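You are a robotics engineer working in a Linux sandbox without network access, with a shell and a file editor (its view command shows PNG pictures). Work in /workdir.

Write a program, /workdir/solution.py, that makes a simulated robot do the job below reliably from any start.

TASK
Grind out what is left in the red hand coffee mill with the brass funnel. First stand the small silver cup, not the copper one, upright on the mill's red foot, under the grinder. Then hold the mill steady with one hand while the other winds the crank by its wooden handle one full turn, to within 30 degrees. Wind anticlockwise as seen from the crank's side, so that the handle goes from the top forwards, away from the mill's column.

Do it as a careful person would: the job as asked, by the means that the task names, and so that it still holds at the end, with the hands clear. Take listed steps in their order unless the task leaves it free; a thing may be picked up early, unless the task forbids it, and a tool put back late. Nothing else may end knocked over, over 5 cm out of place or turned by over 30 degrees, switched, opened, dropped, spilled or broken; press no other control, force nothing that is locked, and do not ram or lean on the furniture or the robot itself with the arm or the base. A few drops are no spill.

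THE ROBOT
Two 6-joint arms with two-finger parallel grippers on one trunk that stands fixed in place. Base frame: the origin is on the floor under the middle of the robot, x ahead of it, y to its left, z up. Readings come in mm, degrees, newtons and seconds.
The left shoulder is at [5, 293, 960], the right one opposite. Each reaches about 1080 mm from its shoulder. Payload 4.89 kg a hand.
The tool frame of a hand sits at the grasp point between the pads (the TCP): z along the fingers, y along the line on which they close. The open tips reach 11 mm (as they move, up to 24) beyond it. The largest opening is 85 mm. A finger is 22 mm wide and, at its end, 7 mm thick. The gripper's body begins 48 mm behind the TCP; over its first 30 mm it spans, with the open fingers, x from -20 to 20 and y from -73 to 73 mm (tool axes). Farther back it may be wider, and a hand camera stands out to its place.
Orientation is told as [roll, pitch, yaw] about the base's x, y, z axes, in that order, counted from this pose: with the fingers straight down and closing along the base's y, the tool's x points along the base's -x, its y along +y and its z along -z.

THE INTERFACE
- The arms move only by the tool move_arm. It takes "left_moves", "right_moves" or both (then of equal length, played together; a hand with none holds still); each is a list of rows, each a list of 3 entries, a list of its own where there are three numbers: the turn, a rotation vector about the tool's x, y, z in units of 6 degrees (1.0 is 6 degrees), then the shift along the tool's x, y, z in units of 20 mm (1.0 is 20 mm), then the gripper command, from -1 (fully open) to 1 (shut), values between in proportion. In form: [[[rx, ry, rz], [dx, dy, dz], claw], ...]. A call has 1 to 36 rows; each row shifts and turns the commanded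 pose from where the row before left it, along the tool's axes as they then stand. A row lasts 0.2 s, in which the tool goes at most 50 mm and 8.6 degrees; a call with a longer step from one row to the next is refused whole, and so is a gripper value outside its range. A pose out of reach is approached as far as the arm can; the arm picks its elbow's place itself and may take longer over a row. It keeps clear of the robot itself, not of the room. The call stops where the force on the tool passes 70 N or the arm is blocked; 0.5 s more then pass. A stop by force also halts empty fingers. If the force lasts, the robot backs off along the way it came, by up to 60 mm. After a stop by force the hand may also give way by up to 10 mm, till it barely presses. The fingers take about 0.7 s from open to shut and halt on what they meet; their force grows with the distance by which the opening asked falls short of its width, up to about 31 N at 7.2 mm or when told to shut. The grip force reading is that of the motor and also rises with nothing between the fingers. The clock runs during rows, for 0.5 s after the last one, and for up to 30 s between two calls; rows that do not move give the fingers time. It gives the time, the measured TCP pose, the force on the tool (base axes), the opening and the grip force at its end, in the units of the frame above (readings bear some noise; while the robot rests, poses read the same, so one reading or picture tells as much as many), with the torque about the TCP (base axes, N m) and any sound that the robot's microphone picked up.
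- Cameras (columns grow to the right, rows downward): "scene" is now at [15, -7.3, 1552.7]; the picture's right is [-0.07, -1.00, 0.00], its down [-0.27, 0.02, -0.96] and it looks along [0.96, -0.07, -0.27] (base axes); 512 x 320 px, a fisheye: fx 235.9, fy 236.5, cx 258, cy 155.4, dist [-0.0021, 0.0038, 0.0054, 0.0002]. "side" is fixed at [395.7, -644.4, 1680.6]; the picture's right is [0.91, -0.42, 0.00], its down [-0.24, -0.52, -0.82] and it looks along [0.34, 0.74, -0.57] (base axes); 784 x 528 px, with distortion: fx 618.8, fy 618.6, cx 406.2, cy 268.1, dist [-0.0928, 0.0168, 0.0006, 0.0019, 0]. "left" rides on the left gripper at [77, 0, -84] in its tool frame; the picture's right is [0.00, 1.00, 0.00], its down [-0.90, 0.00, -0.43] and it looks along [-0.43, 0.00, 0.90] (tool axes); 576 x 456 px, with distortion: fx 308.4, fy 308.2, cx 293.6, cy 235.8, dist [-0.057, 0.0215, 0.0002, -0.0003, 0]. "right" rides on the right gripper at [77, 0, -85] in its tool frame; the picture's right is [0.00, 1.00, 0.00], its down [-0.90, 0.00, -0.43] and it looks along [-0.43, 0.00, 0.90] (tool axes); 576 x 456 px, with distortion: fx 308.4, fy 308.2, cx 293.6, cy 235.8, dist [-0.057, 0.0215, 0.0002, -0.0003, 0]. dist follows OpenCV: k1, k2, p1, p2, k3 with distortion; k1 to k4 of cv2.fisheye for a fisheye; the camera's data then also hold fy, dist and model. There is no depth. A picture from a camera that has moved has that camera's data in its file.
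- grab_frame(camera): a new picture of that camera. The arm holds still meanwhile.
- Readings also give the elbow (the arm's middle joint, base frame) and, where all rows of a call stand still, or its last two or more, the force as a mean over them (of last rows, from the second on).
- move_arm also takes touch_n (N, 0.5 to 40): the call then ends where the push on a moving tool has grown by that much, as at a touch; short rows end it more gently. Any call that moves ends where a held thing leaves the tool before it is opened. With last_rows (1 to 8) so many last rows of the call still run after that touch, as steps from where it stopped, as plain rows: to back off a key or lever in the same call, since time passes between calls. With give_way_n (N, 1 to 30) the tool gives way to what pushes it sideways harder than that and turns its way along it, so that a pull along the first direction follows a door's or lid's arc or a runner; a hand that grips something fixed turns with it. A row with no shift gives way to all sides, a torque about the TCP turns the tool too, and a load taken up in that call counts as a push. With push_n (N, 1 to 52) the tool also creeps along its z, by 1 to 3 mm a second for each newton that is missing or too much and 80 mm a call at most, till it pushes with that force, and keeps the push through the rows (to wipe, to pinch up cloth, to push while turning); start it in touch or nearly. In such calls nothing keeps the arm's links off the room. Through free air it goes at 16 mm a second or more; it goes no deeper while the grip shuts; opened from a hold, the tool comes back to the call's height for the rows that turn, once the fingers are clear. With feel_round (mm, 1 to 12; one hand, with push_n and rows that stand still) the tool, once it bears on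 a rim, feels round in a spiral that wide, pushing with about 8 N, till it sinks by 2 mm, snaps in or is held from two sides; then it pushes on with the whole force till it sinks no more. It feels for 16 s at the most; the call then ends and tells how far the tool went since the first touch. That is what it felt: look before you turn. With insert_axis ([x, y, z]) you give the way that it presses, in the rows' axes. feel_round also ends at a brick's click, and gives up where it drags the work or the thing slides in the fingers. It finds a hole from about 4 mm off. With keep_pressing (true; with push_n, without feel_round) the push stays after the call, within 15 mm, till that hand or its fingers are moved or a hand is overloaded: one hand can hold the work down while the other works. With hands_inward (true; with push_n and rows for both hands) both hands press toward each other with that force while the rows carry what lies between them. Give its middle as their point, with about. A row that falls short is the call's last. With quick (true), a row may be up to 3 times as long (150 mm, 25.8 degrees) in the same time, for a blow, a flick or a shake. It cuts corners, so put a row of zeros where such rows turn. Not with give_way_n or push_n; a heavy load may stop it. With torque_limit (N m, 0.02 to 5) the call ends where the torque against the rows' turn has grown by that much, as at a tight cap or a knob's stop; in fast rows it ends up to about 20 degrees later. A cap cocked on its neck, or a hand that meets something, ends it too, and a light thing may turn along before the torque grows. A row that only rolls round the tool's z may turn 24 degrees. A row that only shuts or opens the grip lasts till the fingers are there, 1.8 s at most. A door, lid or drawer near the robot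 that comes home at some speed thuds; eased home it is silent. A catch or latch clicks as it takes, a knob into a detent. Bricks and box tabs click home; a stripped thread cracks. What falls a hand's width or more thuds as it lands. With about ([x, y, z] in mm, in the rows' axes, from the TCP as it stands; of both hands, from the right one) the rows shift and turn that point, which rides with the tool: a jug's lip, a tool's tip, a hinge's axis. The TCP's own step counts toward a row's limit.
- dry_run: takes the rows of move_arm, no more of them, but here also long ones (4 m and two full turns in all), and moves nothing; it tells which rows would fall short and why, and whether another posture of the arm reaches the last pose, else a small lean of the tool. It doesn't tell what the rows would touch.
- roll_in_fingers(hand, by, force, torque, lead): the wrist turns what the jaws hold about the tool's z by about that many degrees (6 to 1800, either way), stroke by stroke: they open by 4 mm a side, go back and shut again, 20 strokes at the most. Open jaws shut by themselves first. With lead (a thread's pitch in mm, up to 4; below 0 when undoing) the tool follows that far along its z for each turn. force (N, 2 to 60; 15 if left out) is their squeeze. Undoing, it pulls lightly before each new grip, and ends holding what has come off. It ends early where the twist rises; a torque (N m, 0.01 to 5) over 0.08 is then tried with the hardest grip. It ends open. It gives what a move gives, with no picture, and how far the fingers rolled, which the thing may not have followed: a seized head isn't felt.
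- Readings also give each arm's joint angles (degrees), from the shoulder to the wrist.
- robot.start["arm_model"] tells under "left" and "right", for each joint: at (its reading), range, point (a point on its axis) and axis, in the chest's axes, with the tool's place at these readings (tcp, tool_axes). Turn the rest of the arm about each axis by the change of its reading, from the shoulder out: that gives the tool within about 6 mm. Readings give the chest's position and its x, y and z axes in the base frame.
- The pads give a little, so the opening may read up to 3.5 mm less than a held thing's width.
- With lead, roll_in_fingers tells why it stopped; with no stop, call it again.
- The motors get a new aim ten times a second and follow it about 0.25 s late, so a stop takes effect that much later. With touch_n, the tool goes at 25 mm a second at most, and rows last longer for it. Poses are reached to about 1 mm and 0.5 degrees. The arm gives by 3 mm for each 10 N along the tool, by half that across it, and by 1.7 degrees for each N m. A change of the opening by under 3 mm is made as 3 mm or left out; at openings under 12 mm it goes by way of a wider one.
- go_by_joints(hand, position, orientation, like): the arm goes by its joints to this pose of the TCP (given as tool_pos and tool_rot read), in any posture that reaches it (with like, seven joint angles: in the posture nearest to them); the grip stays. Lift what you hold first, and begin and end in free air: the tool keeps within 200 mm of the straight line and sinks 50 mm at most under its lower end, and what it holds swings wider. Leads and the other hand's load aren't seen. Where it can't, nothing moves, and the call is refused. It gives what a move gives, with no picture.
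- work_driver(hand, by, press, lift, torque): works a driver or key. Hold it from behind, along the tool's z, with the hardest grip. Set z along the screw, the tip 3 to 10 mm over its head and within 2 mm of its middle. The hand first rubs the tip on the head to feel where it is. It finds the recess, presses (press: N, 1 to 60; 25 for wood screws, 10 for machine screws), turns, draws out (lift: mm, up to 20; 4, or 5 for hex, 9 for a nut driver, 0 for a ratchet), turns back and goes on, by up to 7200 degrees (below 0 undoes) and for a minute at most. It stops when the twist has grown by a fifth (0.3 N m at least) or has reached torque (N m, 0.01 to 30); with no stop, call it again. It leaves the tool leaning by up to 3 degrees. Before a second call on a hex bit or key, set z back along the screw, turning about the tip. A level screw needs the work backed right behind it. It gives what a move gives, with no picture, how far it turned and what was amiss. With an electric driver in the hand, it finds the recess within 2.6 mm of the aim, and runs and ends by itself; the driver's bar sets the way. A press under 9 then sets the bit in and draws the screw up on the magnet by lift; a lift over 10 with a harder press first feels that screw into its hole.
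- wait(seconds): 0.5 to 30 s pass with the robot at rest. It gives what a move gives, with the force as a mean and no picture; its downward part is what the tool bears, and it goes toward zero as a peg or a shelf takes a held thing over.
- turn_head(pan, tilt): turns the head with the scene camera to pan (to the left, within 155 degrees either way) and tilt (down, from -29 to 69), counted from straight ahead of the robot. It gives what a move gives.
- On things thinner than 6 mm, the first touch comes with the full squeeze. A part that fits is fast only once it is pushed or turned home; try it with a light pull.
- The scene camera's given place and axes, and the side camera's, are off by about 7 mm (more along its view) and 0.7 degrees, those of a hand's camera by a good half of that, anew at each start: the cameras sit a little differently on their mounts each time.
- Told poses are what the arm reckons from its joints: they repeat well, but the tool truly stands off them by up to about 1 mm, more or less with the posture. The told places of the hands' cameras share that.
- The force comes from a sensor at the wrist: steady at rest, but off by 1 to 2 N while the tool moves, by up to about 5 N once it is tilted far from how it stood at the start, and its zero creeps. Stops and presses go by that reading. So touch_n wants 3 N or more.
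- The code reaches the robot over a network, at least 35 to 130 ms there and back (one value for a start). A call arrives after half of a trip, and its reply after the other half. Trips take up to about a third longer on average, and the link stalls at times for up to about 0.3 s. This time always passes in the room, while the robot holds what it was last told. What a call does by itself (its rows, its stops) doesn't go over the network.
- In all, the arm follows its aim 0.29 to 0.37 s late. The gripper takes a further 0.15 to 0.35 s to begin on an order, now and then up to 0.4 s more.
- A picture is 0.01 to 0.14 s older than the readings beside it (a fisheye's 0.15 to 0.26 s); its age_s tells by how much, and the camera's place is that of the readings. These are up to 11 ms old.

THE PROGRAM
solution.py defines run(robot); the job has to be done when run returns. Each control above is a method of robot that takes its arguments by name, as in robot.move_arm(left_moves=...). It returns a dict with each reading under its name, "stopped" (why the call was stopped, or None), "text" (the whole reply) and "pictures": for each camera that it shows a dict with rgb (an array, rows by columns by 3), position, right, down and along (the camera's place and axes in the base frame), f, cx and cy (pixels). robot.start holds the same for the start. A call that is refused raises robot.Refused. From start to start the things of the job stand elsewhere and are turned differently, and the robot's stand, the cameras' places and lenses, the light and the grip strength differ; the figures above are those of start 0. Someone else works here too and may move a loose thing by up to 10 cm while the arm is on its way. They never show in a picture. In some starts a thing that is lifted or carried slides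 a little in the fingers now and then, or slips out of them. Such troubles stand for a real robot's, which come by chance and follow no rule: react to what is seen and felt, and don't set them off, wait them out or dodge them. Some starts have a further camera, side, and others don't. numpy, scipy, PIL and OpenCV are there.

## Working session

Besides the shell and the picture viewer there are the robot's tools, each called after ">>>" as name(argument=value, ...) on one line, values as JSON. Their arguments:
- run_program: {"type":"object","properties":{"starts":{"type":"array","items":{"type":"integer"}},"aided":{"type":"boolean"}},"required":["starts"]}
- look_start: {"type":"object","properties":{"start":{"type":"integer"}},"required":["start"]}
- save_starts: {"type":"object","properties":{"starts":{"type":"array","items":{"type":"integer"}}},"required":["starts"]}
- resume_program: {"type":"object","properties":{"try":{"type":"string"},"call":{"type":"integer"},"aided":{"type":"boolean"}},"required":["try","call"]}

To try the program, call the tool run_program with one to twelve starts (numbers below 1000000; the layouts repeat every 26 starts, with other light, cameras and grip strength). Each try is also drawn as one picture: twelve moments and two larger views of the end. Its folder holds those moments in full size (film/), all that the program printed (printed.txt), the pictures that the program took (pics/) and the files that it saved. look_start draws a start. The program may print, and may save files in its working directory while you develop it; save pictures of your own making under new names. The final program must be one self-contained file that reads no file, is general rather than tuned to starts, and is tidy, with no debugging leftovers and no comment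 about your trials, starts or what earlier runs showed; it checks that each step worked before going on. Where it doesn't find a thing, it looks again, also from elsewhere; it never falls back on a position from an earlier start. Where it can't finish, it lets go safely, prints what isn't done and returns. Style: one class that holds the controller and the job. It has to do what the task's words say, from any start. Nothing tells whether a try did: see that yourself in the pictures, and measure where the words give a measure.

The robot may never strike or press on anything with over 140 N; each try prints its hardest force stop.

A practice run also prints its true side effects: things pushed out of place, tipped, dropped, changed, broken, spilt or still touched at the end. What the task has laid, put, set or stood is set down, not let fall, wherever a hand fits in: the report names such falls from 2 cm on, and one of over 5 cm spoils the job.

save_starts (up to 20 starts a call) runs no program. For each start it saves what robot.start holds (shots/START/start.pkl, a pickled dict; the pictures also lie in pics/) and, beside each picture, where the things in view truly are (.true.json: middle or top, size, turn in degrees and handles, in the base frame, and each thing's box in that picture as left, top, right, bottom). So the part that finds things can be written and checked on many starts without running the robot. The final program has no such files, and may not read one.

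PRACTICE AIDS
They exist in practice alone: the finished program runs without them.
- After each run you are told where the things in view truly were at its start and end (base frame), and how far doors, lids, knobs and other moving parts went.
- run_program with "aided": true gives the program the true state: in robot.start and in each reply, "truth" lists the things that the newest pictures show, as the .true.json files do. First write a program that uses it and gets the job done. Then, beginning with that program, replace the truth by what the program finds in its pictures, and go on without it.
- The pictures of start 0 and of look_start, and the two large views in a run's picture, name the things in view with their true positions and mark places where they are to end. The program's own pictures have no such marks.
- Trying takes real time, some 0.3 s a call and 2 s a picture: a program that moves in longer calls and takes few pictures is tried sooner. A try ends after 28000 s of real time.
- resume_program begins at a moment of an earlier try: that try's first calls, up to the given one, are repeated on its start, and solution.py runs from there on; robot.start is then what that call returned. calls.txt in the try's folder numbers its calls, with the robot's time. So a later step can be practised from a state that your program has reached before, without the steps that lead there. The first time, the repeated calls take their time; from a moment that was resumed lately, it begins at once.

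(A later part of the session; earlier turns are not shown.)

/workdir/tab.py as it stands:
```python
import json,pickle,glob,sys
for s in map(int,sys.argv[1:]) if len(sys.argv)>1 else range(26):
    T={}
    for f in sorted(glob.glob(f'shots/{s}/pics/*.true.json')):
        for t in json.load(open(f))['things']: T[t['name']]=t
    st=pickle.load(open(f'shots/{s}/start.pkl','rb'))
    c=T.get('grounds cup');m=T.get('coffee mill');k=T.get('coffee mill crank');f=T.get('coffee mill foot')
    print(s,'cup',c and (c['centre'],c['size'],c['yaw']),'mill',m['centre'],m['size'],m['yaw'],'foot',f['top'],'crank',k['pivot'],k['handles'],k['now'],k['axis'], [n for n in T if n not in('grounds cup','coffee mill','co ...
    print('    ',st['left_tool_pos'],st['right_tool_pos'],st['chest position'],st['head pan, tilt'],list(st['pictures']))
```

```bash
cd /workdir; cat src/4_see.py src/5_plans.py; cat dev/lib.py dev/t10.py dev/t9.py
```

```text
    def counter_plane(self, cell):
        depth, aside = np.meshgrid(*(np.arange(a, b, cell) for a, b in zip(MAP_FROM[:2], MAP_TO[:2])), indexing="ij")
        return self.corner + np.stack([depth, aside, 0 * depth], -1) @ self.counter_axes.T

    def camera_posture(self, hand, lens, target, roll):
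        """Joint angles that put a hand's camera at a place, with a target in the clear part of its picture."""
        sight = target - lens
        axes = pointing(bearing(sight), np.degrees(np.arctan2(-sight[..., 2], length(sight[..., :2]))), roll)
        axes = axes @ turn("y", 12.0)
        return inverse(hand, lens - axes @ LENS_PLACE, axes)

    def find_counter(self):
        """Find the mill roughly, and the worktop's edge before it, with the head camera."""
        for pan in (None, 0, -50, 50, -95):
            if pan is not None:
                for hand in HANDS:
                    self.park(hand)
                self.now = self.robot.turn_head(pan=pan, tilt=35)
            view = self.look("scene")
            spot = spot_mill(view)
            edge = spot is not None and spot_edge(view, spot)
            if edge:
                inward, distance = edge
                self.counter_axes = turn("z", inward)
                self.corner = spot + (distance - spot @ heading(inward)) * heading(inward)
                self.now = self.robot.turn_head(pan=float(bearing(spot)), tilt=35)
                return spot
        raise Trouble("the mill is not in sight")

    def survey(self):
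        """Pictures of the worktop round the mill from many places before its edge."""
        views, stations = [], {hand: [] for hand in HANDS}
        for wanted, aside, aim, roll, high in SURVEY:
            lenses = [(-back, aside * share, 480 + 50 * high) for share in (1, 0.8) for back in np.arange(170 - 90 * high, 260, 30)]
            target = self.corner + self.counter_axes @ (*aim, 0)
            options = [(hand, self.camera_posture(hand, self.corner + self.counter_axes @ lens, target, roll))
                       for hand in (wanted, OTHER[wanted]) for lens in lenses]
            for hand, joints in options:
                if self.slack(hand, joints, other=(PARKED, OPEN)) > 10:
                    stations[hand].append(joints)
                    break
        for hand in HANDS:
            self.park(hand)
        views.append(self.look("scene"))
        for hand in HANDS:
            for joints in stations[hand]:
                self.travel(hand, joints)
                views.append(self.look(hand))
            self.park(hand)
        return views

    def calibrate(self, views):
        """Measure the cameras' mounting errors and the worktop's hue; returns the corrected views."""
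        for reach in (16, 5):
            errors = mounting_errors(views, self.counter_plane(2.0)[50:], reach)
            if errors is None:
                raise Trouble("the worktop's pattern could not be matched between pictures")
            self.mounts.update(errors)
            views = [remounted(view, self.mounts[view["camera"]]) for view in views]
        spots = self.counter_plane(20.0)[7:25]
        shown = [(view["camera"], sample(hues(view), project(view, spots))[sample(view["seen"], project(view, spots)) > 0.9])
                 for view in views]
        for camera in self.mounts:
            self.stone[camera] = np.median(np.vstack([hue for name, hue in shown if name == camera or camera not in errors]), 0)
        return views

    def map_clutter(self, views):
        """Map what else stands on the worktop: the space over its hidden parts that no sight of a bare part crosses."""
        ground, heights = self.counter_plane(CELL), np.arange(0, MAP_TO[2], CELL)
        flat, spots = self.on_counter(ground)[..., :2], ground[:, :, None] + heights[:, None] * UP
        offset = spots - self.cup
        free = mill_distance(self.in_mill(spots), self.crank) < 30
        free |= outside(length(offset[..., :2]) - CUP_RADIUS, offset[..., 2] - CUP_HEIGHT) < 25
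        free[flat[..., 0] < 15] = free[..., heights > TALLEST] = True
        for view, bare in zip(views, bare_worktop(views, self.counter_plane(2.0), self.stone)):
            lens, bare = self.on_counter(view["position"]), bare.astype(np.float32)
            for level, height in enumerate(heights[heights < lens[2] - 40]):
                hits = lens[:2] + (flat - lens[:2]) * lens[2] / (lens[2] - height)
                free[..., level] |= sample(bare, ((hits - MAP_FROM[:2]) / 2)[..., ::-1]) > 0.5
        footprints = grow(~grow(free[..., 0], 1), 1)
        labels, _ = ndimage.label(~free & grow(footprints, 4)[..., None])
        standing = np.isin(labels, labels[..., 0][footprints]) & (labels > 0)
        self.clutter = (ndimage.distance_transform_edt(~standing) * CELL - CELL / 2).astype(np.float32)

    # ---- Planning

    def from_mill(self, place, axes, mill=None):
        """A tool pose given in the mill's frame, in the base frame."""
        mill = self.mill if mill is None else mill
        return placed(place, mill), turn("z", mill[2]) @ axes

    def line_slack(self, hand, places, axes, width, **options):
        """The least slack on straight lines through places (the last axis but one), for any array of tool axes."""
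        shares = np.array([0, 0.33, 0.67, 1])[:, None, None]
        points = places[..., None, :-1, :] + shares * np.diff(places, axis=-2)[..., None, :, :]
        joints = inverse(hand, points, axes[..., None, None, :, :])
        return self.slack(hand, joints, width, **options).min((-1, -2))

    def cup_grip(self, cup, azimuth, pitch):
        """The tool's pose when it holds a cup whose base is at a place."""
        return cup + 36 * UP - 3 * heading(azimuth), pointing(azimuth, pitch)

    def pick_way(self, azimuth, pitch):
        """Where the tool looks at the cup, comes down before it and grips it."""
        place, axes = self.cup_grip(self.cup, azimuth, pitch)
        ahead = heading(azimuth)
        return np.stack([place - 70 * ahead + 95 * UP, place - 45 * ahead, place], -2), axes

    def push_way(self, cup, azimuth, pitch):
        """Where the fingertips start and end to push the cup from a place on the foot to under the spout."""
        reach = 31.5 + 22 * np.cos(np.radians(pitch)) + 9 * np.sin(np.radians(pitch))
        behind, height = reach * heading(azimuth), (25 + 22 * np.sin(np.radians(pitch))) * UP
        ends = np.broadcast_arrays(cup - behind - 22 * heading(azimuth), self.spot() - behind)
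        return np.stack(ends, -2) + height, pointing(azimuth, pitch)

    def spot(self):
        """Where the cup is to stand."""
        return placed(FOOT_TOP * UP, self.mill)

    def carry_slack(self, hand, states, pitch):
        """The slack of the arm and the cup in it, carried low at states (x, y, azimuth) and never off the worktop."""
        cups = states * [1, 1, 0] + (WORKTOP + CARRY) * UP
        joints = inverse(hand, *self.cup_grip(cups, states[:, 2], pitch))
        wall = cups[:, None] + upright([(ring(CUP_RADIUS, 10), 0), (ring(CUP_RADIUS, 10), CUP_HEIGHT)])
        gaps = np.minimum(self.room_distance(wall), mill_distance(self.in_mill(wall), self.crank)).min(1) - 8
        inside = self.on_counter(cups)[:, 0] - 15
        return np.minimum.reduce([self.slack(hand, joints, 77, other=(PARKED, OPEN), cup=False), gaps, inside])

    def cup_plans(self):
        """Ways to bring the cup onto the foot, best first: hand, pitch, the two azimuths and where it is set down."""
        azimuths, parked, plans = np.arange(-180.0, 180, 10), (PARKED, OPEN), []
        for hand, pitch in itertools.product(HANDS, (36.0, 45.0, 55.0, 65.0)):
            way, axes = self.pick_way(azimuths, pitch)
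            picks = np.minimum(self.line_slack(hand, way, axes, OPEN, other=parked, cup=False),
                               self.slack(hand, inverse(hand, way[:, 0], axes), OPEN, other=parked))
            for short in (36.0, 46.0, 56.0):
                stands = self.spot() - short * heading(azimuths)
                place, axes = self.cup_grip(stands, azimuths, pitch)
                way = np.stack([place - GATE * heading(azimuths) + OVER * UP, place + OVER * UP, place], -2)
                sets = np.minimum(self.line_slack(hand, way, axes, OPEN, other=parked, cup=False),
                                  self.line_slack(hand, *self.push_way(stands, azimuths, pitch), PUSH_OPENING, cup=False))
                passing = self.in_mill(stands[:, None] - np.linspace(0, GATE, 6)[:, None] * heading(azimuths)[:, None])
                sets = np.minimum(sets, mill_distance(passing + 55 * UP, self.crank).min(1) - CUP_RADIUS - 2)
                for i, j in itertools.product(np.flatnonzero(picks > 0), np.flatnonzero(sets > 0)):
                    cost = (200 / (picks[i] + 6) + 200 / (sets[j] + 6) + abs(wrap(azimuths[i] - azimuths[j])) / 20
                            + abs(pitch - 45) / 5 + short / 5)
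                    plans.append((cost, hand, pitch, azimuths[i], azimuths[j], stands[j]))
        return [plan[1:] for plan in sorted(plans, key=lambda plan: plan[0])]

    def carry_route(self, hand, pitch, cup, pick, put, stand):
        gate = stand - GATE * heading(put)
        start, goal = np.array([*cup[:2], pick]), np.array([*gate[:2], pick + wrap(put - pick)])
        return route(start, goal, lambda states: self.carry_slack(hand, states, pitch), np.array([1, 1, 3.0]), 110)

    def plan_cup(self):
        plans = self.cup_plans()
        for hand, pitch, pick, put, stand in plans[:3] + plans[3::max(1, len(plans) // 12)]:
            if self.carry_route(hand, pitch, self.cup, pick, put, stand) is not None:
                return hand, pitch, pick, put, stand
        raise Trouble("no hand can bring the cup to the mill")

    def hold_options(self, hand, mill):
        """The holds that a hand can take on the mill and keep while the crank goes round, best first and all unlike."""
        options = []
        all_holds = holds()
        for opening, width in {hold[2:4] for hold in all_holds}:
            alike = [hold for hold in all_holds if hold[2:4] == (opening, width)]
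            places, axes = self.from_mill(*(np.array([hold[i] for hold in alike]) for i in (0, 1)), mill)
            joints = inverse(hand, places, axes)
            way = np.stack([places - 70 * axes[..., 2], places], -2)
            shared = dict(other=False, mill=mill, cup=False)
            slack = np.minimum(self.line_slack(hand, way, axes, opening, touch=opening == 0, **shared),
                               self.slack(hand, joints, width, crank=None, touch=True, **shared))
            options += [(hold[4] + 100 / (gap + 5), hold, posture) for hold, posture, gap in zip(alike, joints, slack) if gap > 0]
        chosen = []
        for option in sorted(options, key=lambda option: option[0]):
            if all(length(option[2] - other[2]) > 0.5 for other in chosen):
                chosen.append(option)
        return chosen[:16]

    def winding_grid(self, hand, mill):
        """Every grip on the handle at every notch that the crank has still to pass: joints and slack of the arm."""
        wound = np.linspace(self.crank, 360, max(int(np.ceil((360 - self.crank) / NOTCH)), 1) + 1)
        states = np.stack(np.meshgrid(wound, np.arange(0, 360, NOTCH), np.arange(-90, 91, NOTCH), indexing="ij"), -1)
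        states[..., 1] += states[..., 0] - self.crank
        places, axes = self.from_mill(*handle_grip(*np.moveaxis(states, -1, 0)), mill)
        joints = inverse(hand, places, axes)
        able = ((joints > JOINT_LOW) & (joints < JOINT_HIGH)).all(-1)
        slack = np.full((3, *able.shape), -1.0)
        shared = dict(other=False, crank=states[able][:, 0], mill=mill, cup=False)
        slack[0][able] = self.slack(hand, joints[able], HANDLE_WIDTH, touch=True, **shared)
        slack[1][able] = self.slack(hand, joints[able], REGRIP, **shared)
        drawn_back = inverse(hand, places[able] - 65 * axes[able][..., 2], axes[able])
        slack[2][able] = self.slack(hand, drawn_back, REGRIP, **shared)
        return states, joints, slack

    def plan_winding(self, hand, grid, holder):
        """The cheapest strokes and regrips that wind the crank past the other arm: their cost and the steps.

        Each step is (kind, state), of kind 0 with the handle gripped, 1 with the fingers open round it, 2 clear of it.
        """
        states, joints, slack = grid
        useful = slack[0] > 0
        gaps = np.full(useful.shape, -1.0)
        gaps[useful] = ball_gap(*arm_balls(hand, joints[useful], REGRIP), *arm_balls(OTHER[hand], *holder)) - 22
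        slack = np.minimum(slack, gaps)
        tolls = np.where(slack > 0, 8 / (np.maximum(slack, 0) + 4), np.inf)
        nodes = np.arange(slack.size).reshape(slack.shape)
        hubs = slack.size + np.indices(useful.shape)[0]
        friction = 0.4 * np.sin(np.radians(states[..., 1] - states[..., 0])) ** 2 + abs(states[..., 2]) / 90
        links = [(nodes[0], nodes[1], 2 + tolls[0] + tolls[1]), (nodes[1], nodes[0], 2 + tolls[0] + tolls[1]),
                 (nodes[1], hubs, 8 + tolls[1] + tolls[2]), (hubs, nodes[1], 8 + tolls[1] + tolls[2])]
        for kind, axis, shift in ((0, 0, 1), (1, 1, 1), (1, 1, -1), (1, 2, 1), (1, 2, -1)):
            after = [np.roll(array, -shift, axis) for array in (nodes[kind], tolls[kind], joints, states)]
            cost = tolls[kind] + after[1] + (0.3 if kind else friction)
            cost[(abs(after[2] - joints).max(-1) > 0.7) | (after[3][..., 0] < states[..., 0])] = np.inf
            links.append((nodes[kind], after[0], cost))
        start, end, cost = (np.concatenate([link[i].ravel() for link in links]) for i in range(3))
        usable, count = np.isfinite(cost), slack.size + len(states)
        graph = sparse.csr_matrix((cost[usable], (start[usable], end[usable])), (count, count))
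        costs, before = csgraph.dijkstra(graph, indices=slack.size, return_predecessors=True)
        steps, node = [], count - 1
        while node >= 0:
            kind, index = divmod(node, useful.size)
            steps.insert(0, (kind, states.reshape(-1, 3)[index]) if kind < 2 else (2, None))
            node = before[node]
        return costs[-1], steps

    def plan_grinding(self, mill):
        """The best pair of a hold and a winding, as (cost, holding hand, hold, steps), or None."""
        best = None
        for holder in HANDS:
            options = self.hold_options(holder, mill)
            grid = options and self.winding_grid(OTHER[holder], mill)
            for cost, hold, joints in options:
                if best is None or cost + 40 < best[0]:
                    effort, steps = self.plan_winding(OTHER[holder], grid, (joints, hold[3]))
                    if cost + effort < (np.inf if best is None else best[0]):
                        best = cost + effort, holder, hold, steps
        return best
import sys,time,pickle,glob; sys.path.insert(0,'/workdir/dev'); sys.path.insert(0,'/workdir')
from vis import load, truth
from mont import mont
open('/tmp/all.py','w').write(_src:=''.join(open(_f).read() for _f in sorted(glob.glob('/workdir/src/*.py'))))
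exec(compile(_src,'/tmp/all.py','exec'))
np.set_printoptions(suppress=True,linewidth=200)
def survey(s):
    d=pickle.load(open(f'/workdir/data/s{s}.pkl','rb'))
    for v in d['views']: v['seen']=v['seen'].astype(np.float32)/255
    return d
def plane_of(d,step=2.,deep=(0,640)):
    D,A=np.meshgrid(np.arange(*deep,step),np.arange(-650,850,step),indexing='ij')
    return d['corner']+np.stack([D,A,0*D],-1)@d['axes'].T
def g8(x,lo=0,hi=1): return (np.dstack([ramp(np.asarray(x,float),lo,hi)]*3)*255).astype(np.uint8)
def calibrated(s):
    d=survey(s); e=pickle.load(open('/workdir/data/mounts.pkl','rb'))[s]
    d['views']=[remounted(v,e[v['camera']]) for v in d['views']]; return d
def stones(d):
    return {c:np.median(np.vstack([sample(hues(v),project(v,plane_of(d,20,(30,400)))) [sample(v['seen'],project(v,plane_of(d,20,(30,400))))>.9] for v in d['views'] if v['camera']==c]),0) for c in {v['camera'] for v in d['views']}}
class FakeRobot:
    class Refused(Exception): pass
    def __init__(s):
        s.start={}
        for h in HANDS:
            a=forward(h,PARKED); s.start[h+'_tool_pos']=a['place']; s.start[h+'_tool_rot']=Rotation.from_matrix(a['axes']@TOOL_DOWN).as_euler('xyz',degrees=True); s.start[h+'_width']=85.
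def offline(s):
    d=calibrated(s); J=MillJob(FakeRobot()); J.corner=d['corner']; J.counter_axes=d['axes']; J.stone=stones(d)
    T,C=truth(s); J.mill=T; J.cup=np.array([*C,915.]); return J,d
def map_picture(J):
    occ=J.clutter<0; H=np.where(occ.any(-1),occ.shape[-1]-occ[...,::-1].argmax(-1),0)*CELL
    im=cv2.applyColorMap((H/450*255).astype(np.uint8),cv2.COLORMAP_JET)[...,::-1].copy(); im[H==0]=200; im[(H>0)&~occ[...,0]]//=2
    im=cv2.resize(im,None,fx=3,fy=3,interpolation=cv2.INTER_NEAREST)
    px=lambda P: np.round(((J.on_counter(P)-MAP_FROM)[:,1::-1]/CELL+.5)*3).astype(np.int32)
    for so in mill_solids(J.mill,0)+[CUP+J.cup]: cv2.polylines(im,[cv2.convexHull(px(so))],True,(0,0,0))
    return im[::-1,::-1]
def mapped(s,_c={}):
    if not _c: _c.update(pickle.load(open('/workdir/data/maps.pkl','rb')))
    J=MillJob(FakeRobot()); J.corner,J.counter_axes,J.clutter,J.mill,J.cup=_c[s]; return J
def tell(plan):
    if plan is None: return 'NONE'
    c,h,hold,steps=plan; z=hold[1][:,2]
    t=f"{c:.0f} {h} hold {hold[0].round()} az{bearing(z):.0f} p{np.degrees(np.arcsin(-z[2])):.0f} w{hold[3]} |"
    for k,g in itertools.groupby(steps,key=lambda s:s[0]):
        g=list(g)
        if k==0: t+=f" {g[0][1][0]:.0f}-{g[-1][1][0]:.0f}(ψ{wrap(g[0][1][1]-g[0][1][0]):.0f} β{g[0][1][2]:.0f})"
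        if k==2: t+=' *'
    return t
exec(open('dev/lib.py').read())
for s in map(int,sys.argv[1:]) if sys.argv[1:] else range(26):
    J=mapped(s); t=time.time()
    try: p=J.plan_cup(); p=f"{p[0]} p{p[1]} {p[2]}>{p[3]} short {length(p[4]-J.spot()):.0f}"
    except Trouble as e: p=f'NOCUP {len(J.cup_plans())}'
    t1=time.time(); g=J.plan_grinding(J.mill)
    print(s,f'yaw {J.mill[2]:.0f}',p,f'{t1-t:.1f}s',tell(g),f'{time.time()-t1:.1f}s')
exec(open('dev/lib.py').read())
out={}
for s in range(26):
  J,d=offline(s); J.map_clutter(d['views'][1:]); out[s]=(J.corner,J.counter_axes,J.clutter,J.mill,J.cup)
pickle.dump(out,open('data/maps.pkl','wb'))
```

```bash
cd /workdir; python tab.py; cat dev/d1.py; cat dev/e4.py dev/e3.py dev/xlib.py; ls runs | tail -50; cat dev/vis.py | head -40; cat mont.py
```

```text
0 cup ([642.0, 358.0, 945.0], [80.0, 76.0, 60.0], 96.0) mill [735.0, -98.0, 1053.0] [150.0, 185.0, 275.0] -91.0 foot [728.0, -98.0, 929.0] crank [727.0, -158.0, 1072.0] [[726.0, -218.0, 1147.0]] -0.0 [-0.02, -1.0, 0.0] []
     [360.5, 143.3, 1377.9] [361.0, -143.9, 1378.0] [-0.0, -0.1, 960.0] [-4.1, 15.6] ['scene', 'right', 'left', 'side']
1 cup ([882.0, 42.0, 945.0], [80.0, 76.0, 60.0], 52.0) mill [724.0, -33.0, 1053.0] [150.0, 185.0, 275.0] -176.0 foot [723.0, -25.0, 929.0] crank [663.0, -30.0, 1072.0] [[603.0, -34.0, 1147.0]] -0.0 [-1.0, -0.07, 0.0] []
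     [363.2, 136.6, 1400.3] [363.9, -134.1, 1378.3] [-0.0, 0.0, 960.1] [-25.8, 44.2] ['scene', 'right', 'left', 'side']
2 cup ([852.0, 253.0, 945.0], [80.0, 76.0, 60.0], -171.0) mill [830.0, -3.0, 1053.0] [150.0, 185.0, 275.0] 167.0 foot [832.0, 5.0, 929.0] crank [774.0, 18.0, 1072.0] [[715.0, 32.0, 1147.0]] -0.0 [-0.97, 0.23, 0.0] []
     [330.9, 202.6, 1378.3] [367.8, -123.8, 1377.8] [-0.1, -0.0, 959.9] [-0.7, 47.3] ['scene', 'right', 'left', 'side']
3 cup ([800.0, 300.0, 945.0], [80.0, 76.0, 60.0], 118.0) mill [850.0, -14.0, 1053.0] [150.0, 185.0, 275.0] -168.0 foot [848.0, -6.0, 929.0] crank [789.0, -18.0, 1072.0] [[730.0, -30.0, 1147.0]] -0.0 [-0.98, -0.2, 0.0] []
     [351.5, 164.4, 1377.8] [369.2, -119.4, 1377.9] [0.1, -0.1, 960.1] [-14.6, 53.2] ['scene', 'right', 'left', 'side']
4 cup ([717.0, -540.0, 945.0], [80.0, 76.0, 60.0], -28.0) mill [762.0, -767.0, 1053.0] [150.0, 185.0, 275.0] 126.0 foot [768.0, -762.0, 929.0] crank [733.0, -714.0, 1072.0] [[698.0, -665.0, 1147.0]] -0.0 [-0.58, 0.81, 0.0] []
     [380.3, -75.9, 1377.8] [286.2, -379.6, 1378.2] [-0.2, 0.1, 960.0] [-49.3, 15.7] ['scene', 'right', 'left', 'side']
5 cup ([779.0, -612.0, 945.0], [80.0, 76.0, 60.0], 77.0) mill [525.0, -891.0, 1053.0] [150.0, 185.0, 275.0] 71.0 foot [532.0, -893.0, 929.0] crank [552.0, -836.0, 1072.0] [[571.0, -779.0, 1147.0]] -0.0 [0.32, 0.95, 0.0] []
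     [387.4, -18.1, 1378.0] [236.9, -306.7, 1377.9] [-0.0, -0.0, 960.0] [-61.5, 6.3] ['scene', 'right', 'left', 'side']
6 cup ([658.0, 72.0, 945.0], [80.0, 76.0, 60.0], -84.0) mill [832.0, -37.0, 1053.0] [150.0, 185.0, 275.0] 173.0 foot [833.0, -29.0, 929.0] crank [773.0, -23.0, 1072.0] [[714.0, -16.0, 1147.0]] -0.0 [-0.99, 0.11, 0.0] []
     [369.7, 118.0, 1377.8] [356.8, -151.2, 1378.6] [-0.1, 0.0, 959.8] [-14.9, 50.1] ['scene', 'right', 'left', 'side']
7 cup ([709.0, 168.0, 945.0], [80.0, 76.0, 60.0], 113.0) mill [808.0, -158.0, 1053.0] [150.0, 185.0, 275.0] 164.0 foot [810.0, -151.0, 929.0] crank [752.0, -135.0, 1072.0] [[694.0, -119.0, 1147.0]] -0.0 [-0.96, 0.27, 0.0] []
     [358.9, 147.6, 1377.6] [320.7, -217.7, 1377.9] [-0.1, 0.0, 960.0] [-23.5, 31.9] ['scene', 'right', 'left', 'side']
8 cup ([757.0, 306.0, 945.0], [80.0, 76.0, 60.0], -89.0) mill [753.0, -101.0, 1053.0] [150.0, 185.0, 275.0] -141.0 foot [748.0, -95.0, 929.0] crank [702.0, -133.0, 1072.0] [[655.0, -171.0, 1147.0]] -0.0 [-0.77, -0.63, 0.0] []
     [370.3, 116.4, 1378.1] [358.7, -148.0, 1398.1] [0.0, -0.1, 959.9] [-8.7, 20.4] ['scene', 'right', 'left', 'side']
9 cup ([772.0, -608.0, 945.0], [80.0, 76.0, 60.0], 1.0) mill [781.0, -882.0, 1053.0] [150.0, 185.0, 275.0] 137.0 foot [786.0, -877.0, 929.0] crank [742.0, -836.0, 1072.0] [[698.0, -795.0, 1147.0]] -0.0 [-0.73, 0.68, 0.0] []
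     [386.1, -34.7, 1377.9] [259.3, -397.3, 1423.6] [0.0, 0.1, 960.1] [-61.5, 35.6] ['scene', 'right', 'left', 'side']
10 cup ([1009.0, -25.0, 945.0], [80.0, 76.0, 60.0], 157.0) mill [799.0, -276.0, 1053.0] [150.0, 185.0, 275.0] 171.0 foot [800.0, -269.0, 929.0] crank [741.0, -259.0, 1072.0] [[682.0, -250.0, 1147.0]] -0.0 [-0.99, 0.16, 0.0] []
     [382.8, 64.5, 1378.0] [323.3, -214.3, 1377.6] [0.1, 0.0, 960.0] [-13.8, 42.0] ['scene', 'right', 'left', 'side']
11 cup ([843.0, 51.0, 945.0], [80.0, 76.0, 60.0], -8.0) mill [720.0, -274.0, 1053.0] [150.0, 185.0, 275.0] -176.0 foot [720.0, -266.0, 929.0] crank [660.0, -271.0, 1072.0] [[600.0, -275.0, 1147.0]] -0.0 [-1.0, -0.07, 0.0] []
     [387.7, 15.3, 1377.8] [347.0, -322.9, 1409.4] [0.2, 0.0, 960.3] [0.9, 49.8] ['scene', 'right', 'left', 'side']
12 cup ([698.0, 244.0, 945.0], [80.0, 76.0, 60.0], 152.0) mill [763.0, -103.0, 1053.0] [150.0, 185.0, 275.0] 180.0 foot [763.0, -95.0, 929.0] crank [703.0, -95.0, 1072.0] [[643.0, -94.0, 1147.0]] -0.0 [-1.0, 0.01, 0.0] []
     [360.8, 143.2, 1377.9] [361.9, -138.5, 1377.9] [0.1, 0.2, 959.8] [11.2, 21.2] ['scene', 'right', 'left', 'side']
13 cup ([799.0, 233.0, 945.0], [80.0, 76.0, 60.0], -46.0) mill [836.0, -72.0, 1053.0] [150.0, 185.0, 275.0] -123.0 foot [830.0, -68.0, 929.0] crank [797.0, -119.0, 1072.0] [[765.0, -169.0, 1147.0]] -0.0 [-0.54, -0.84, 0.0] []
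     [358.6, 148.4, 1422.6] [360.6, -143.5, 1378.2] [0.1, 0.0, 959.9] [-4.2, 9.1] ['scene', 'right', 'left', 'side']
14 cup ([926.0, 95.0, 945.0], [80.0, 76.0, 60.0], 81.0) mill [843.0, -63.0, 1053.0] [150.0, 185.0, 275.0] -102.0 foot [836.0, -61.0, 929.0] crank [823.0, -120.0, 1072.0] [[811.0, -178.0, 1147.0]] -0.0 [-0.21, -0.98, 0.0] []
     [368.7, 120.8, 1416.1] [332.3, -199.1, 1377.7] [0.1, 0.1, 960.0] [0.8, 33.3] ['scene', 'right', 'left', 'side']
15 cup ([762.0, 603.0, 945.0], [80.0, 76.0, 60.0], 31.0) mill [777.0, 345.0, 1053.0] [150.0, 185.0, 275.0] -118.0 foot [770.0, 349.0, 929.0] crank [742.0, 296.0, 1072.0] [[714.0, 243.0, 1147.0]] -0.0 [-0.47, -0.88, 0.0] []
     [290.4, 375.1, 1404.2] [388.1, -10.1, 1377.2] [-0.0, -0.1, 959.9] [8.2, 29.0] ['scene', 'right', 'left', 'side']
16 cup ([816.0, 245.0, 945.0], [80.0, 76.0, 60.0], -135.0) mill [892.0, -144.0, 1053.0] [150.0, 185.0, 275.0] -129.0 foot [886.0, -139.0, 929.0] crank [848.0, -185.0, 1072.0] [[810.0, -232.0, 1147.0]] -0.0 [-0.63, -0.77, 0.0] []
     [372.9, 108.3, 1377.2] [340.8, -186.1, 1378.4] [-0.1, 0.1, 960.1] [-9.1, 19.5] ['scene', 'right', 'left', 'side']
17 cup ([780.0, 295.0, 945.0], [80.0, 76.0, 60.0], 2.0) mill [797.0, 1.0, 1053.0] [150.0, 185.0, 275.0] -177.0 foot [797.0, 9.0, 929.0] crank [737.0, 6.0, 1072.0] [[677.0, 3.0, 1147.0]] -0.0 [-1.0, -0.05, 0.0] []
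     [354.2, 158.1, 1378.5] [371.8, -114.1, 1377.2] [0.3, -0.0, 960.0] [17.5, 21.6] ['scene', 'right', 'left', 'side']
18 cup ([904.0, 47.0, 945.0], [80.0, 76.0, 60.0], -25.0) mill [851.0, -153.0, 1053.0] [150.0, 185.0, 275.0] -146.0 foot [847.0, -146.0, 929.0] crank [797.0, -180.0, 1072.0] [[748.0, -214.0, 1147.0]] -0.0 [-0.83, -0.56, 0.0] []
     [384.1, 54.4, 1408.0] [331.5, -201.6, 1377.6] [0.2, 0.0, 960.0] [5.9, 33.9] ['scene', 'right', 'left', 'side']
19 cup ([795.0, -50.0, 945.0], [80.0, 76.0, 60.0], 170.0) mill [954.0, -59.0, 1053.0] [150.0, 185.0, 275.0] 179.0 foot [954.0, -51.0, 929.0] crank [894.0, -51.0, 1072.0] [[834.0, -50.0, 1147.0]] -0.0 [-1.0, 0.01, 0.0] []
     [370.3, 116.5, 1377.8] [347.5, -173.0, 1377.9] [-0.2, 0.0, 959.9] [2.4, 16.0] ['scene', 'right', 'left', 'side']
20 cup ([715.0, 279.0, 945.0], [80.0, 76.0, 60.0], -53.0) mill [887.0, -17.0, 1053.0] [150.0, 185.0, 275.0] -119.0 foot [880.0, -13.0, 929.0] crank [851.0, -66.0, 1072.0] [[822.0, -119.0, 1147.0]] -0.0 [-0.48, -0.88, 0.0] []
     [352.9, 163.2, 1378.1] [357.4, -151.5, 1403.6] [-0.1, 0.0, 959.9] [4.1, 34.8] ['scene', 'right', 'left', 'side']
21 cup ([871.0, 248.0, 945.0], [80.0, 76.0, 60.0], -21.0) mill [805.0, -138.0, 1053.0] [150.0, 185.0, 275.0] -144.0 foot [801.0, -132.0, 929.0] crank [752.0, -167.0, 1072.0] [[704.0, -202.0, 1147.0]] -0.0 [-0.81, -0.58, 0.0] []
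     [359.9, 145.4, 1378.1] [327.4, -208.9, 1378.1] [-0.1, -0.0, 960.0] [-5.1, 15.7] ['scene', 'right', 'left', 'side']
22 cup ([673.0, 337.0, 945.0], [80.0, 76.0, 60.0], -130.0) mill [753.0, -130.0, 1053.0] [150.0, 185.0, 275.0] -171.0 foot [752.0, -122.0, 929.0] crank [693.0, -132.0, 1072.0] [[633.0, -141.0, 1147.0]] -0.0 [-0.99, -0.15, 0.0] []
     [359.9, 144.6, 1377.9] [354.9, -155.9, 1400.0] [-0.1, -0.1, 960.1] [10.5, 44.4] ['scene', 'right', 'left', 'side']
23 cup ([707.0, 364.0, 945.0], [80.0, 76.0, 60.0], -159.0) mill [787.0, -17.0, 1053.0] [150.0, 185.0, 275.0] 136.0 foot [792.0, -12.0, 929.0] crank [749.0, 30.0, 1072.0] [[706.0, 72.0, 1147.0]] -0.0 [-0.71, 0.7, 0.0] []
     [344.3, 178.6, 1377.8] [371.3, -112.8, 1378.1] [0.0, -0.1, 960.1] [18.9, 21.3] ['scene', 'right', 'left', 'side']
24 cup ([750.0, 98.0, 945.0], [80.0, 76.0, 60.0], 101.0) mill [907.0, -97.0, 1053.0] [150.0, 185.0, 275.0] -140.0 foot [902.0, -91.0, 929.0] crank [856.0, -130.0, 1072.0] [[810.0, -169.0, 1147.0]] -0.0 [-0.76, -0.65, 0.0] []
     [373.5, 105.2, 1377.8] [341.2, -185.3, 1377.6] [-0.0, -0.1, 959.9] [9.1, 24.4] ['scene', 'right', 'left', 'side']
25 cup ([752.0, 178.0, 945.0], [80.0, 76.0, 60.0], -72.0) mill [775.0, -212.0, 1053.0] [150.0, 185.0, 275.0] 118.0 foot [782.0, -208.0, 929.0] crank [754.0, -155.0, 1072.0] [[725.0, -102.0, 1147.0]] -0.0 [-0.47, 0.88, 0.0] []
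     [373.3, 106.0, 1377.7] [353.0, -161.6, 1377.9] [0.0, -0.1, 960.0] [5.3, 11.6] ['scene', 'right', 'left', 'side']

import pickle, time
class Dev(MillJob):
    def camera_pose(self, lens, target, roll):
        d = target - lens
        axes = pointing(bearing(d), np.degrees(np.arctan2(-d[..., 2], length(d[..., :2]))), roll) @ turn('y', 10.0)
        return lens - axes @ LENS_PLACE, axes
    def go(self):
        view = self.look('scene')
        m = spot_mill(view); inward, dist = spot_edge(view, m)
        self.counter_axes = turn('z', inward)
        self.corner = m - (m @ heading(inward) - dist) * heading(inward)
        views = [view]
        for h in HANDS: self.park(h)
        last = None
        plan = [('right', -400, 0), ('right', -200, 75), ('right', -50, -75), ('right', 150, 0), ('left', 0, 0), ('left', 200, -75), ('left', 400, 75), ('left', 600, 0)]
        for hand, u, roll in plan:
            best = None
            for h in (hand, OTHER[hand]):
                for back in (60, 110, 160, 220):
                    lens = self.corner + self.counter_axes @ [-back, u, 500]
                    target = self.corner + self.counter_axes @ [230, 0.6 * u, 0]
                    q = inverse(h, *self.camera_pose(lens, target, roll))
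                    if self.slack(h, q, other=(PARKED, OPEN)) > 10:
                        best = best or (h, q, back)
            if best is None:
                print('no', hand, u); continue
            h, q, back = best
            if last and last != h: self.park(last)
            t = time.process_time(); self.travel(h, q); last = h
            print(h, u, back, np.degrees(q).round(), self.now['time'], (self.pose(h)[0] - forward(h, q)['place']).round(1), round(time.process_time() - t, 2))
            views.append(self.look(h))
        for v in views: v['seen'] = (v['seen'] * 255).astype(np.uint8)
        pickle.dump(dict(views=views, corner=self.corner, axes=self.counter_axes, m=m), open('survey.pkl', 'wb'))
def run(robot):
    Dev(robot).go()
def run(robot):
    x = X(robot)
    T = {t['name']: t for t in robot.start['truth']}
    m = np.array(T['coffee mill foot']['top']); m[2] = 915
    c = np.array(T['grounds cup']['centre']); c[2] = 915
    yaw = T['coffee mill']['yaw']
    M = Rot.from_euler('z', yaw, degrees=True).as_matrix()
    W = lambda v: m + M @ np.array(v, float)
    def tr():
        t = {t['name']: t for t in robot.grab_frame(camera='side')['truth']}
        print('   truth', t['coffee mill']['centre'], t['coffee mill']['yaw'], t['coffee mill']['tilt'], t['coffee mill crank']['now'], t.get('grounds cup', {}).get('centre'), t.get('grounds cup', {}).get('tilt'))
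    x.go('right', [300, -400, 1350], tool_R(0, 90))
    R = tool_R(-10, 40); g = c + [0, 0, 36]
    x.go('left', g - 110 * R[:, 2], R); x.pic('left')
    x.go('left', g, R, step=12); x.pic('left')
    x.grip('left', 0); tr()
    x.go('left', g + [0, 0, 20], step=5); x.pic('left')
    az = -55; R = tool_R(az, 40); d = np.array([np.cos(np.radians(az)), np.sin(np.radians(az)), 0])
    x.go('left', m - 140 * d + [0, 0, 56], R, step=20); x.pic('left')
    x.go('left', m - 48 * d + [0, 0, 56], R, step=12); tr()
    x.go('left', m - 48 * d + [0, 0, 47], R, step=2, touch_n=4); tr()
    x.grip('left', -1)
    x.go('left', m - 120 * d + [0, 0, 50], R, step=12); x.pic('left'); tr()
    x.grip('left', 0.2)
    x.go('left', m - 80 * d + [0, 0, 50], R, step=5); tr()
    x.go('left', m - 55 * d + [0, 0, 50], R, step=5); tr(); x.pic('left')
    x.go('left', m - 140 * d + [0, 0, 56], R, step=20); x.grip('left', -1); x.pic('left')
    x.go('left', [550, 300, 1300], tool_R(-10, 50))
    R = tool_R(yaw - 90, 50); g = W([0, 80, 162])
    x.go('right', g - 90 * R[:, 2] + [-200, 0, 50], R)
    x.go('right', g - 90 * R[:, 2], R); x.pic('right')
    x.go('right', g, R, step=12)
    x.grip('right', 1); tr()
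    for dd in ([0, 0, 4], [0, 0, 8], [0, 0, 14], [0, 0, 0], [0, 20, 0], [0, 40, 0], [-20, 40, 0], [-40, 40, 0], [0, 0, 0]):
        x.go('right', g + dd, R, step=4); tr()
    x.grip('right', -1); tr()
    x.go('right', g - 90 * R[:, 2], R)
    x.grip('left', 0.2)
    R = tool_R(-25, 55); g = m + [0, 0, 266] + 58 * R[:, 1]
    x.go('left', g - 80 * R[:, 2], R); x.pic('left')
    x.go('left', g, R, step=5, touch_n=8); x.pic('left')
    x.grip('left', 1); tr()
    x.grip('left', 0.2)
    x.go('left', g - 80 * R[:, 2], R); tr()
def run(robot):
    x = X(robot)
    T = {t['name']: t for t in robot.start['truth']}
    m = np.array(T['coffee mill foot']['top']); m[2] = 915
    yaw = 179.6
    M = Rot.from_euler('z', yaw, degrees=True).as_matrix()
    W = lambda v: m + M @ np.array(v, float)
    def tr():
        t = {t['name']: t for t in robot.grab_frame(camera='side')['truth']}
        print('   truth', t['coffee mill']['centre'], t['coffee mill']['yaw'], t['coffee mill']['tilt'], t['coffee mill crank']['now'])
    x.go('left', [300, 420, 1350], tool_R(0, 90))
    R = tool_R(yaw + 180, 0, 0)
    x.go('right', W([260, 0, 232]), R)
    x.grip('right', -0.2)
    x.go('right', W([132, 0, 232]), R, step=15)
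    x.grip('right', 1); tr()
    x.pic('right')
    for roll in (10, 20, 30, 0):
        x.go('right', W([132, 0, 232]), tool_R(yaw + 180, 0, roll), ang=4); tr()
    x.pic('right')
    for a in range(10, 91, 10):
        r = np.radians(a)
        x.go('right', W([132, -75 * np.sin(r), 157 + 75 * np.cos(r)]), Rot.from_rotvec(M[:, 0] * r).as_matrix() @ R, step=5, ang=4); tr()
    x.grip('right', -0.2); tr()
    robot.wait(seconds=2); tr()
def unit(v):
    v = np.asarray(v, float); return v / np.linalg.norm(v)
def tool_R(az, pitch, roll=0.0):
    """fingers point along azimuth az, pitch below level; roll 0 has the camera underneath"""
    az, pitch, roll = np.radians([az, pitch, roll])
    tz = np.array([np.cos(az) * np.cos(pitch), np.sin(az) * np.cos(pitch), -np.sin(pitch)])
    ty = np.array([-np.sin(az), np.cos(az), 0])
    R = np.stack([np.cross(ty, tz), ty, tz], -1)
    return R @ Rot.from_rotvec([0, 0, roll]).as_matrix()
CAM_P = np.array([77., 0, -84.5]); CAM_TILT = 25.5
def look_pose(cam, target, roll=0.0):
    d = unit(np.subtract(target, cam))
    Rc = tool_R(np.degrees(np.arctan2(d[1], d[0])), np.degrees(np.arcsin(-d[2])), roll)
    R = Rc @ Rot.from_rotvec([0, np.radians(CAM_TILT), 0]).as_matrix()
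    return np.asarray(cam, float) - R @ CAM_P, R
class X:
    def __init__(s, robot):
        s.rb = robot; s.r = robot.start; s.g = {'left': -1.0, 'right': -1.0}
    def pose(s, h):
        return np.array(s.r[h + '_tool_pos']), rpy_to_R(s.r[h + '_tool_rot'])
    def rows(s, h, poses, step=40, ang=7):
        p0, R0 = s.pose(h); out = []
        for p, R in poses:
            p = np.asarray(p, float)
            rv = Rot.from_matrix(R0.T @ R).as_rotvec()
            n = max(1, int(np.ceil(max(np.linalg.norm(p - p0) / step, np.degrees(np.linalg.norm(rv)) / ang))))
            for i in range(n):
                Ri = R0 @ Rot.from_rotvec(rv * i / n).as_matrix()
                out.append([list(map(float, np.degrees(rv) / n / 6)), list(map(float, Ri.T @ (p - p0) / n / 20)), s.g[h]])
            p0, R0 = p, R
        return out
    def go(s, h, p, R=None, step=40, ang=7, **kw):
        if R is None: R = s.pose(h)[1]
        return s.path(h, [(p, R)], step, ang, **kw)
    def path(s, h, poses, step=40, ang=7, **kw):
        rows = s.rows(h, poses, step, ang)
        while rows:
            s.r = s.rb.move_arm(**{h + '_moves': rows[:36]}, **kw); rows = rows[36:]
            if s.r['stopped']: break
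        s.rep(h, *poses[-1]); return s.r
    def rep(s, h, p, R):
        p1, R1 = s.pose(h)
        print('t%.1f' % s.r['time'], h, 'p', p1, 'err', (p1 - p).round(1), 'ang', np.degrees(Rot.from_matrix(R1 @ R.T).as_rotvec()).round(1), 'F', s.r[h + '_contact_force'], 'T', s.r[h + '_torque'], 'w', s.r[h + '_width'], s.r[h + '_grasp_force'], 'q', s.r[h + '_joint angles'], s.r['stopped'], list(s.r.get('pictures', {})))
    def grip(s, h, g, n=1):
        s.g[h] = g
        s.r = s.rb.move_arm(**{h + '_moves': [[[0, 0, 0], [0, 0, 0], g]] * n}); s.rep(h, *s.pose(h))
    def joints(s, h, p, R, flip=1):
        q, ok = ik(h, p, R, flip); q = np.degrees(q)
        print('joints', q.round(0), ok)
        try:
            s.r = s.rb.go_by_joints(hand=h, position=list(map(float, p)), orientation=list(map(float, R_to_rpy(R))), like=[float(v) for v in (q[0], q[1], 0, q[2], q[3], q[4], q[5])])
        except s.rb.Refused as e:
            print('refused', e); return False
        s.rep(h, p, R); return True
    def pic(s, c):
        r = s.rb.grab_frame(camera=c); return r['pictures'][c]
003_start9
004_start0
005_start0
005_start12
006_start12
007_start17
008_start0
008_start9
009_start1
009_start10
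009_start11
009_start12
009_start13
009_start2
009_start3
009_start4
009_start5
009_start6
009_start7
009_start8
010_start14
010_start15
010_start16
010_start17
010_start18
010_start19
010_start20
010_start21
010_start22
010_start23
010_start24
010_start25
import json, sys, glob
import numpy as np, cv2
from PIL import Image, ImageDraw
sys.path.insert(0,'/workdir')
from mont import mont
def load(f):
    c=json.load(open(f.replace('.png','.json')))
    for k in('position','right','down','along','dist'): c[k]=np.array(c[k],float)
    c['rgb']=np.array(Image.open(f).convert('RGB')); return c
def project(c,P):
    P=np.asarray(P,float)-c['position']
    x,y,z=P@c['right'],P@c['down'],P@c['along']; d=c['dist']
    if c['model']=='fisheye':
        r=np.hypot(x,y)+1e-9; t=np.arctan2(r,z); t2=t*t
        s=t*(1+t2*(d[0]+t2*(d[1]+t2*(d[2]+t2*d[3]))))/r
        return np.stack([c['cx']+c['f']*x*s,c['cy']+c['fy']*y*s],-1)
    z=np.maximum(z,1e-3);x=x/z;y=y/z;r2=np.minimum(x*x+y*y,4)
    k=1+r2*(d[0]+r2*(d[1]+r2*d[4]))
    return np.stack([c['cx']+c['f']*(x*k+2*d[2]*x*y+d[3]*(r2+2*x*x)),c['cy']+c['fy']*(y*k+d[2]*(r2+2*y*y)+2*d[3]*x*y)],-1)
def ortho(c,o,a,b,ra,rb,res=0.5,grid=20,gamma=1.0):
    A=np.arange(ra[0],ra[1],res);B=np.arange(rb[1],rb[0],-res)
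    P=np.array(o,float)+A[None,:,None]*np.array(a,float)+B[:,None,None]*np.array(b,float)
    uv=project(c,P).astype(np.float32)
    im=cv2.remap(c['rgb'],uv[...,0],uv[...,1],cv2.INTER_CUBIC)
    im=Image.fromarray((255*(im/255.)**gamma).astype(np.uint8))
    if grid:
        d=ImageDraw.Draw(im,'RGBA')
        for v in range(int(np.ceil(ra[0]/grid))*grid,int(ra[1]),grid):
            d.line([((v-ra[0])/res,0),((v-ra[0])/res,im.height)],fill=(0,255,255,70)); d.text(((v-ra[0])/res+1,0),str(v),fill=(0,0,255))
        for v in range(int(np.ceil(rb[0]/grid))*grid,int(rb[1]),grid):
            d.line([(0,(rb[1]-v)/res),(im.width,(rb[1]-v)/res)],fill=(0,255,255,70)); d.text((0,(rb[1]-v)/res),str(v),fill=(0,0,255))
    return im
def truth(s):
    T={}
    for f in sorted(glob.glob(f'/workdir/shots/{s%26}/pics/*.true.json')):
        for t in json.load(open(f))['things']: T[t['name']]=t
    m=np.array(T['coffee mill foot']['top'][:2]); h=np.array(T['coffee mill crank']['handles'][0][:2])
    y0=T['coffee mill']['yaw']; y1=np.degrees(np.arctan2(*(h-m)[::-1]))
    return np.array([*m,y0+0.4*((y1-y0+180)%360-180)]),np.array(T['grounds cup']['centre'][:2])
import sys
from PIL import Image, ImageDraw
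def mont(files,cols,out,scale=1.0,labels=None):
    ims=[Image.open(f).convert('RGB') if isinstance(f,str) else (Image.fromarray(f) if not isinstance(f,Image.Image) else f) for f in files]
    w=int(max(i.width for i in ims)*scale);h=int(max(i.height for i in ims)*scale)
    rows=(len(ims)+cols-1)//cols
    M=Image.new('RGB',(w*cols,h*rows))
    for n,i in enumerate(ims):
        i=i.resize((int(i.width*scale),int(i.height*scale)),Image.LANCZOS)
        if labels: ImageDraw.Draw(i).text((3,3),str(labels[n]),fill=(255,255,0))
        M.paste(i,((n%cols)*w,(n//cols)*h))
    M.save(out)
```

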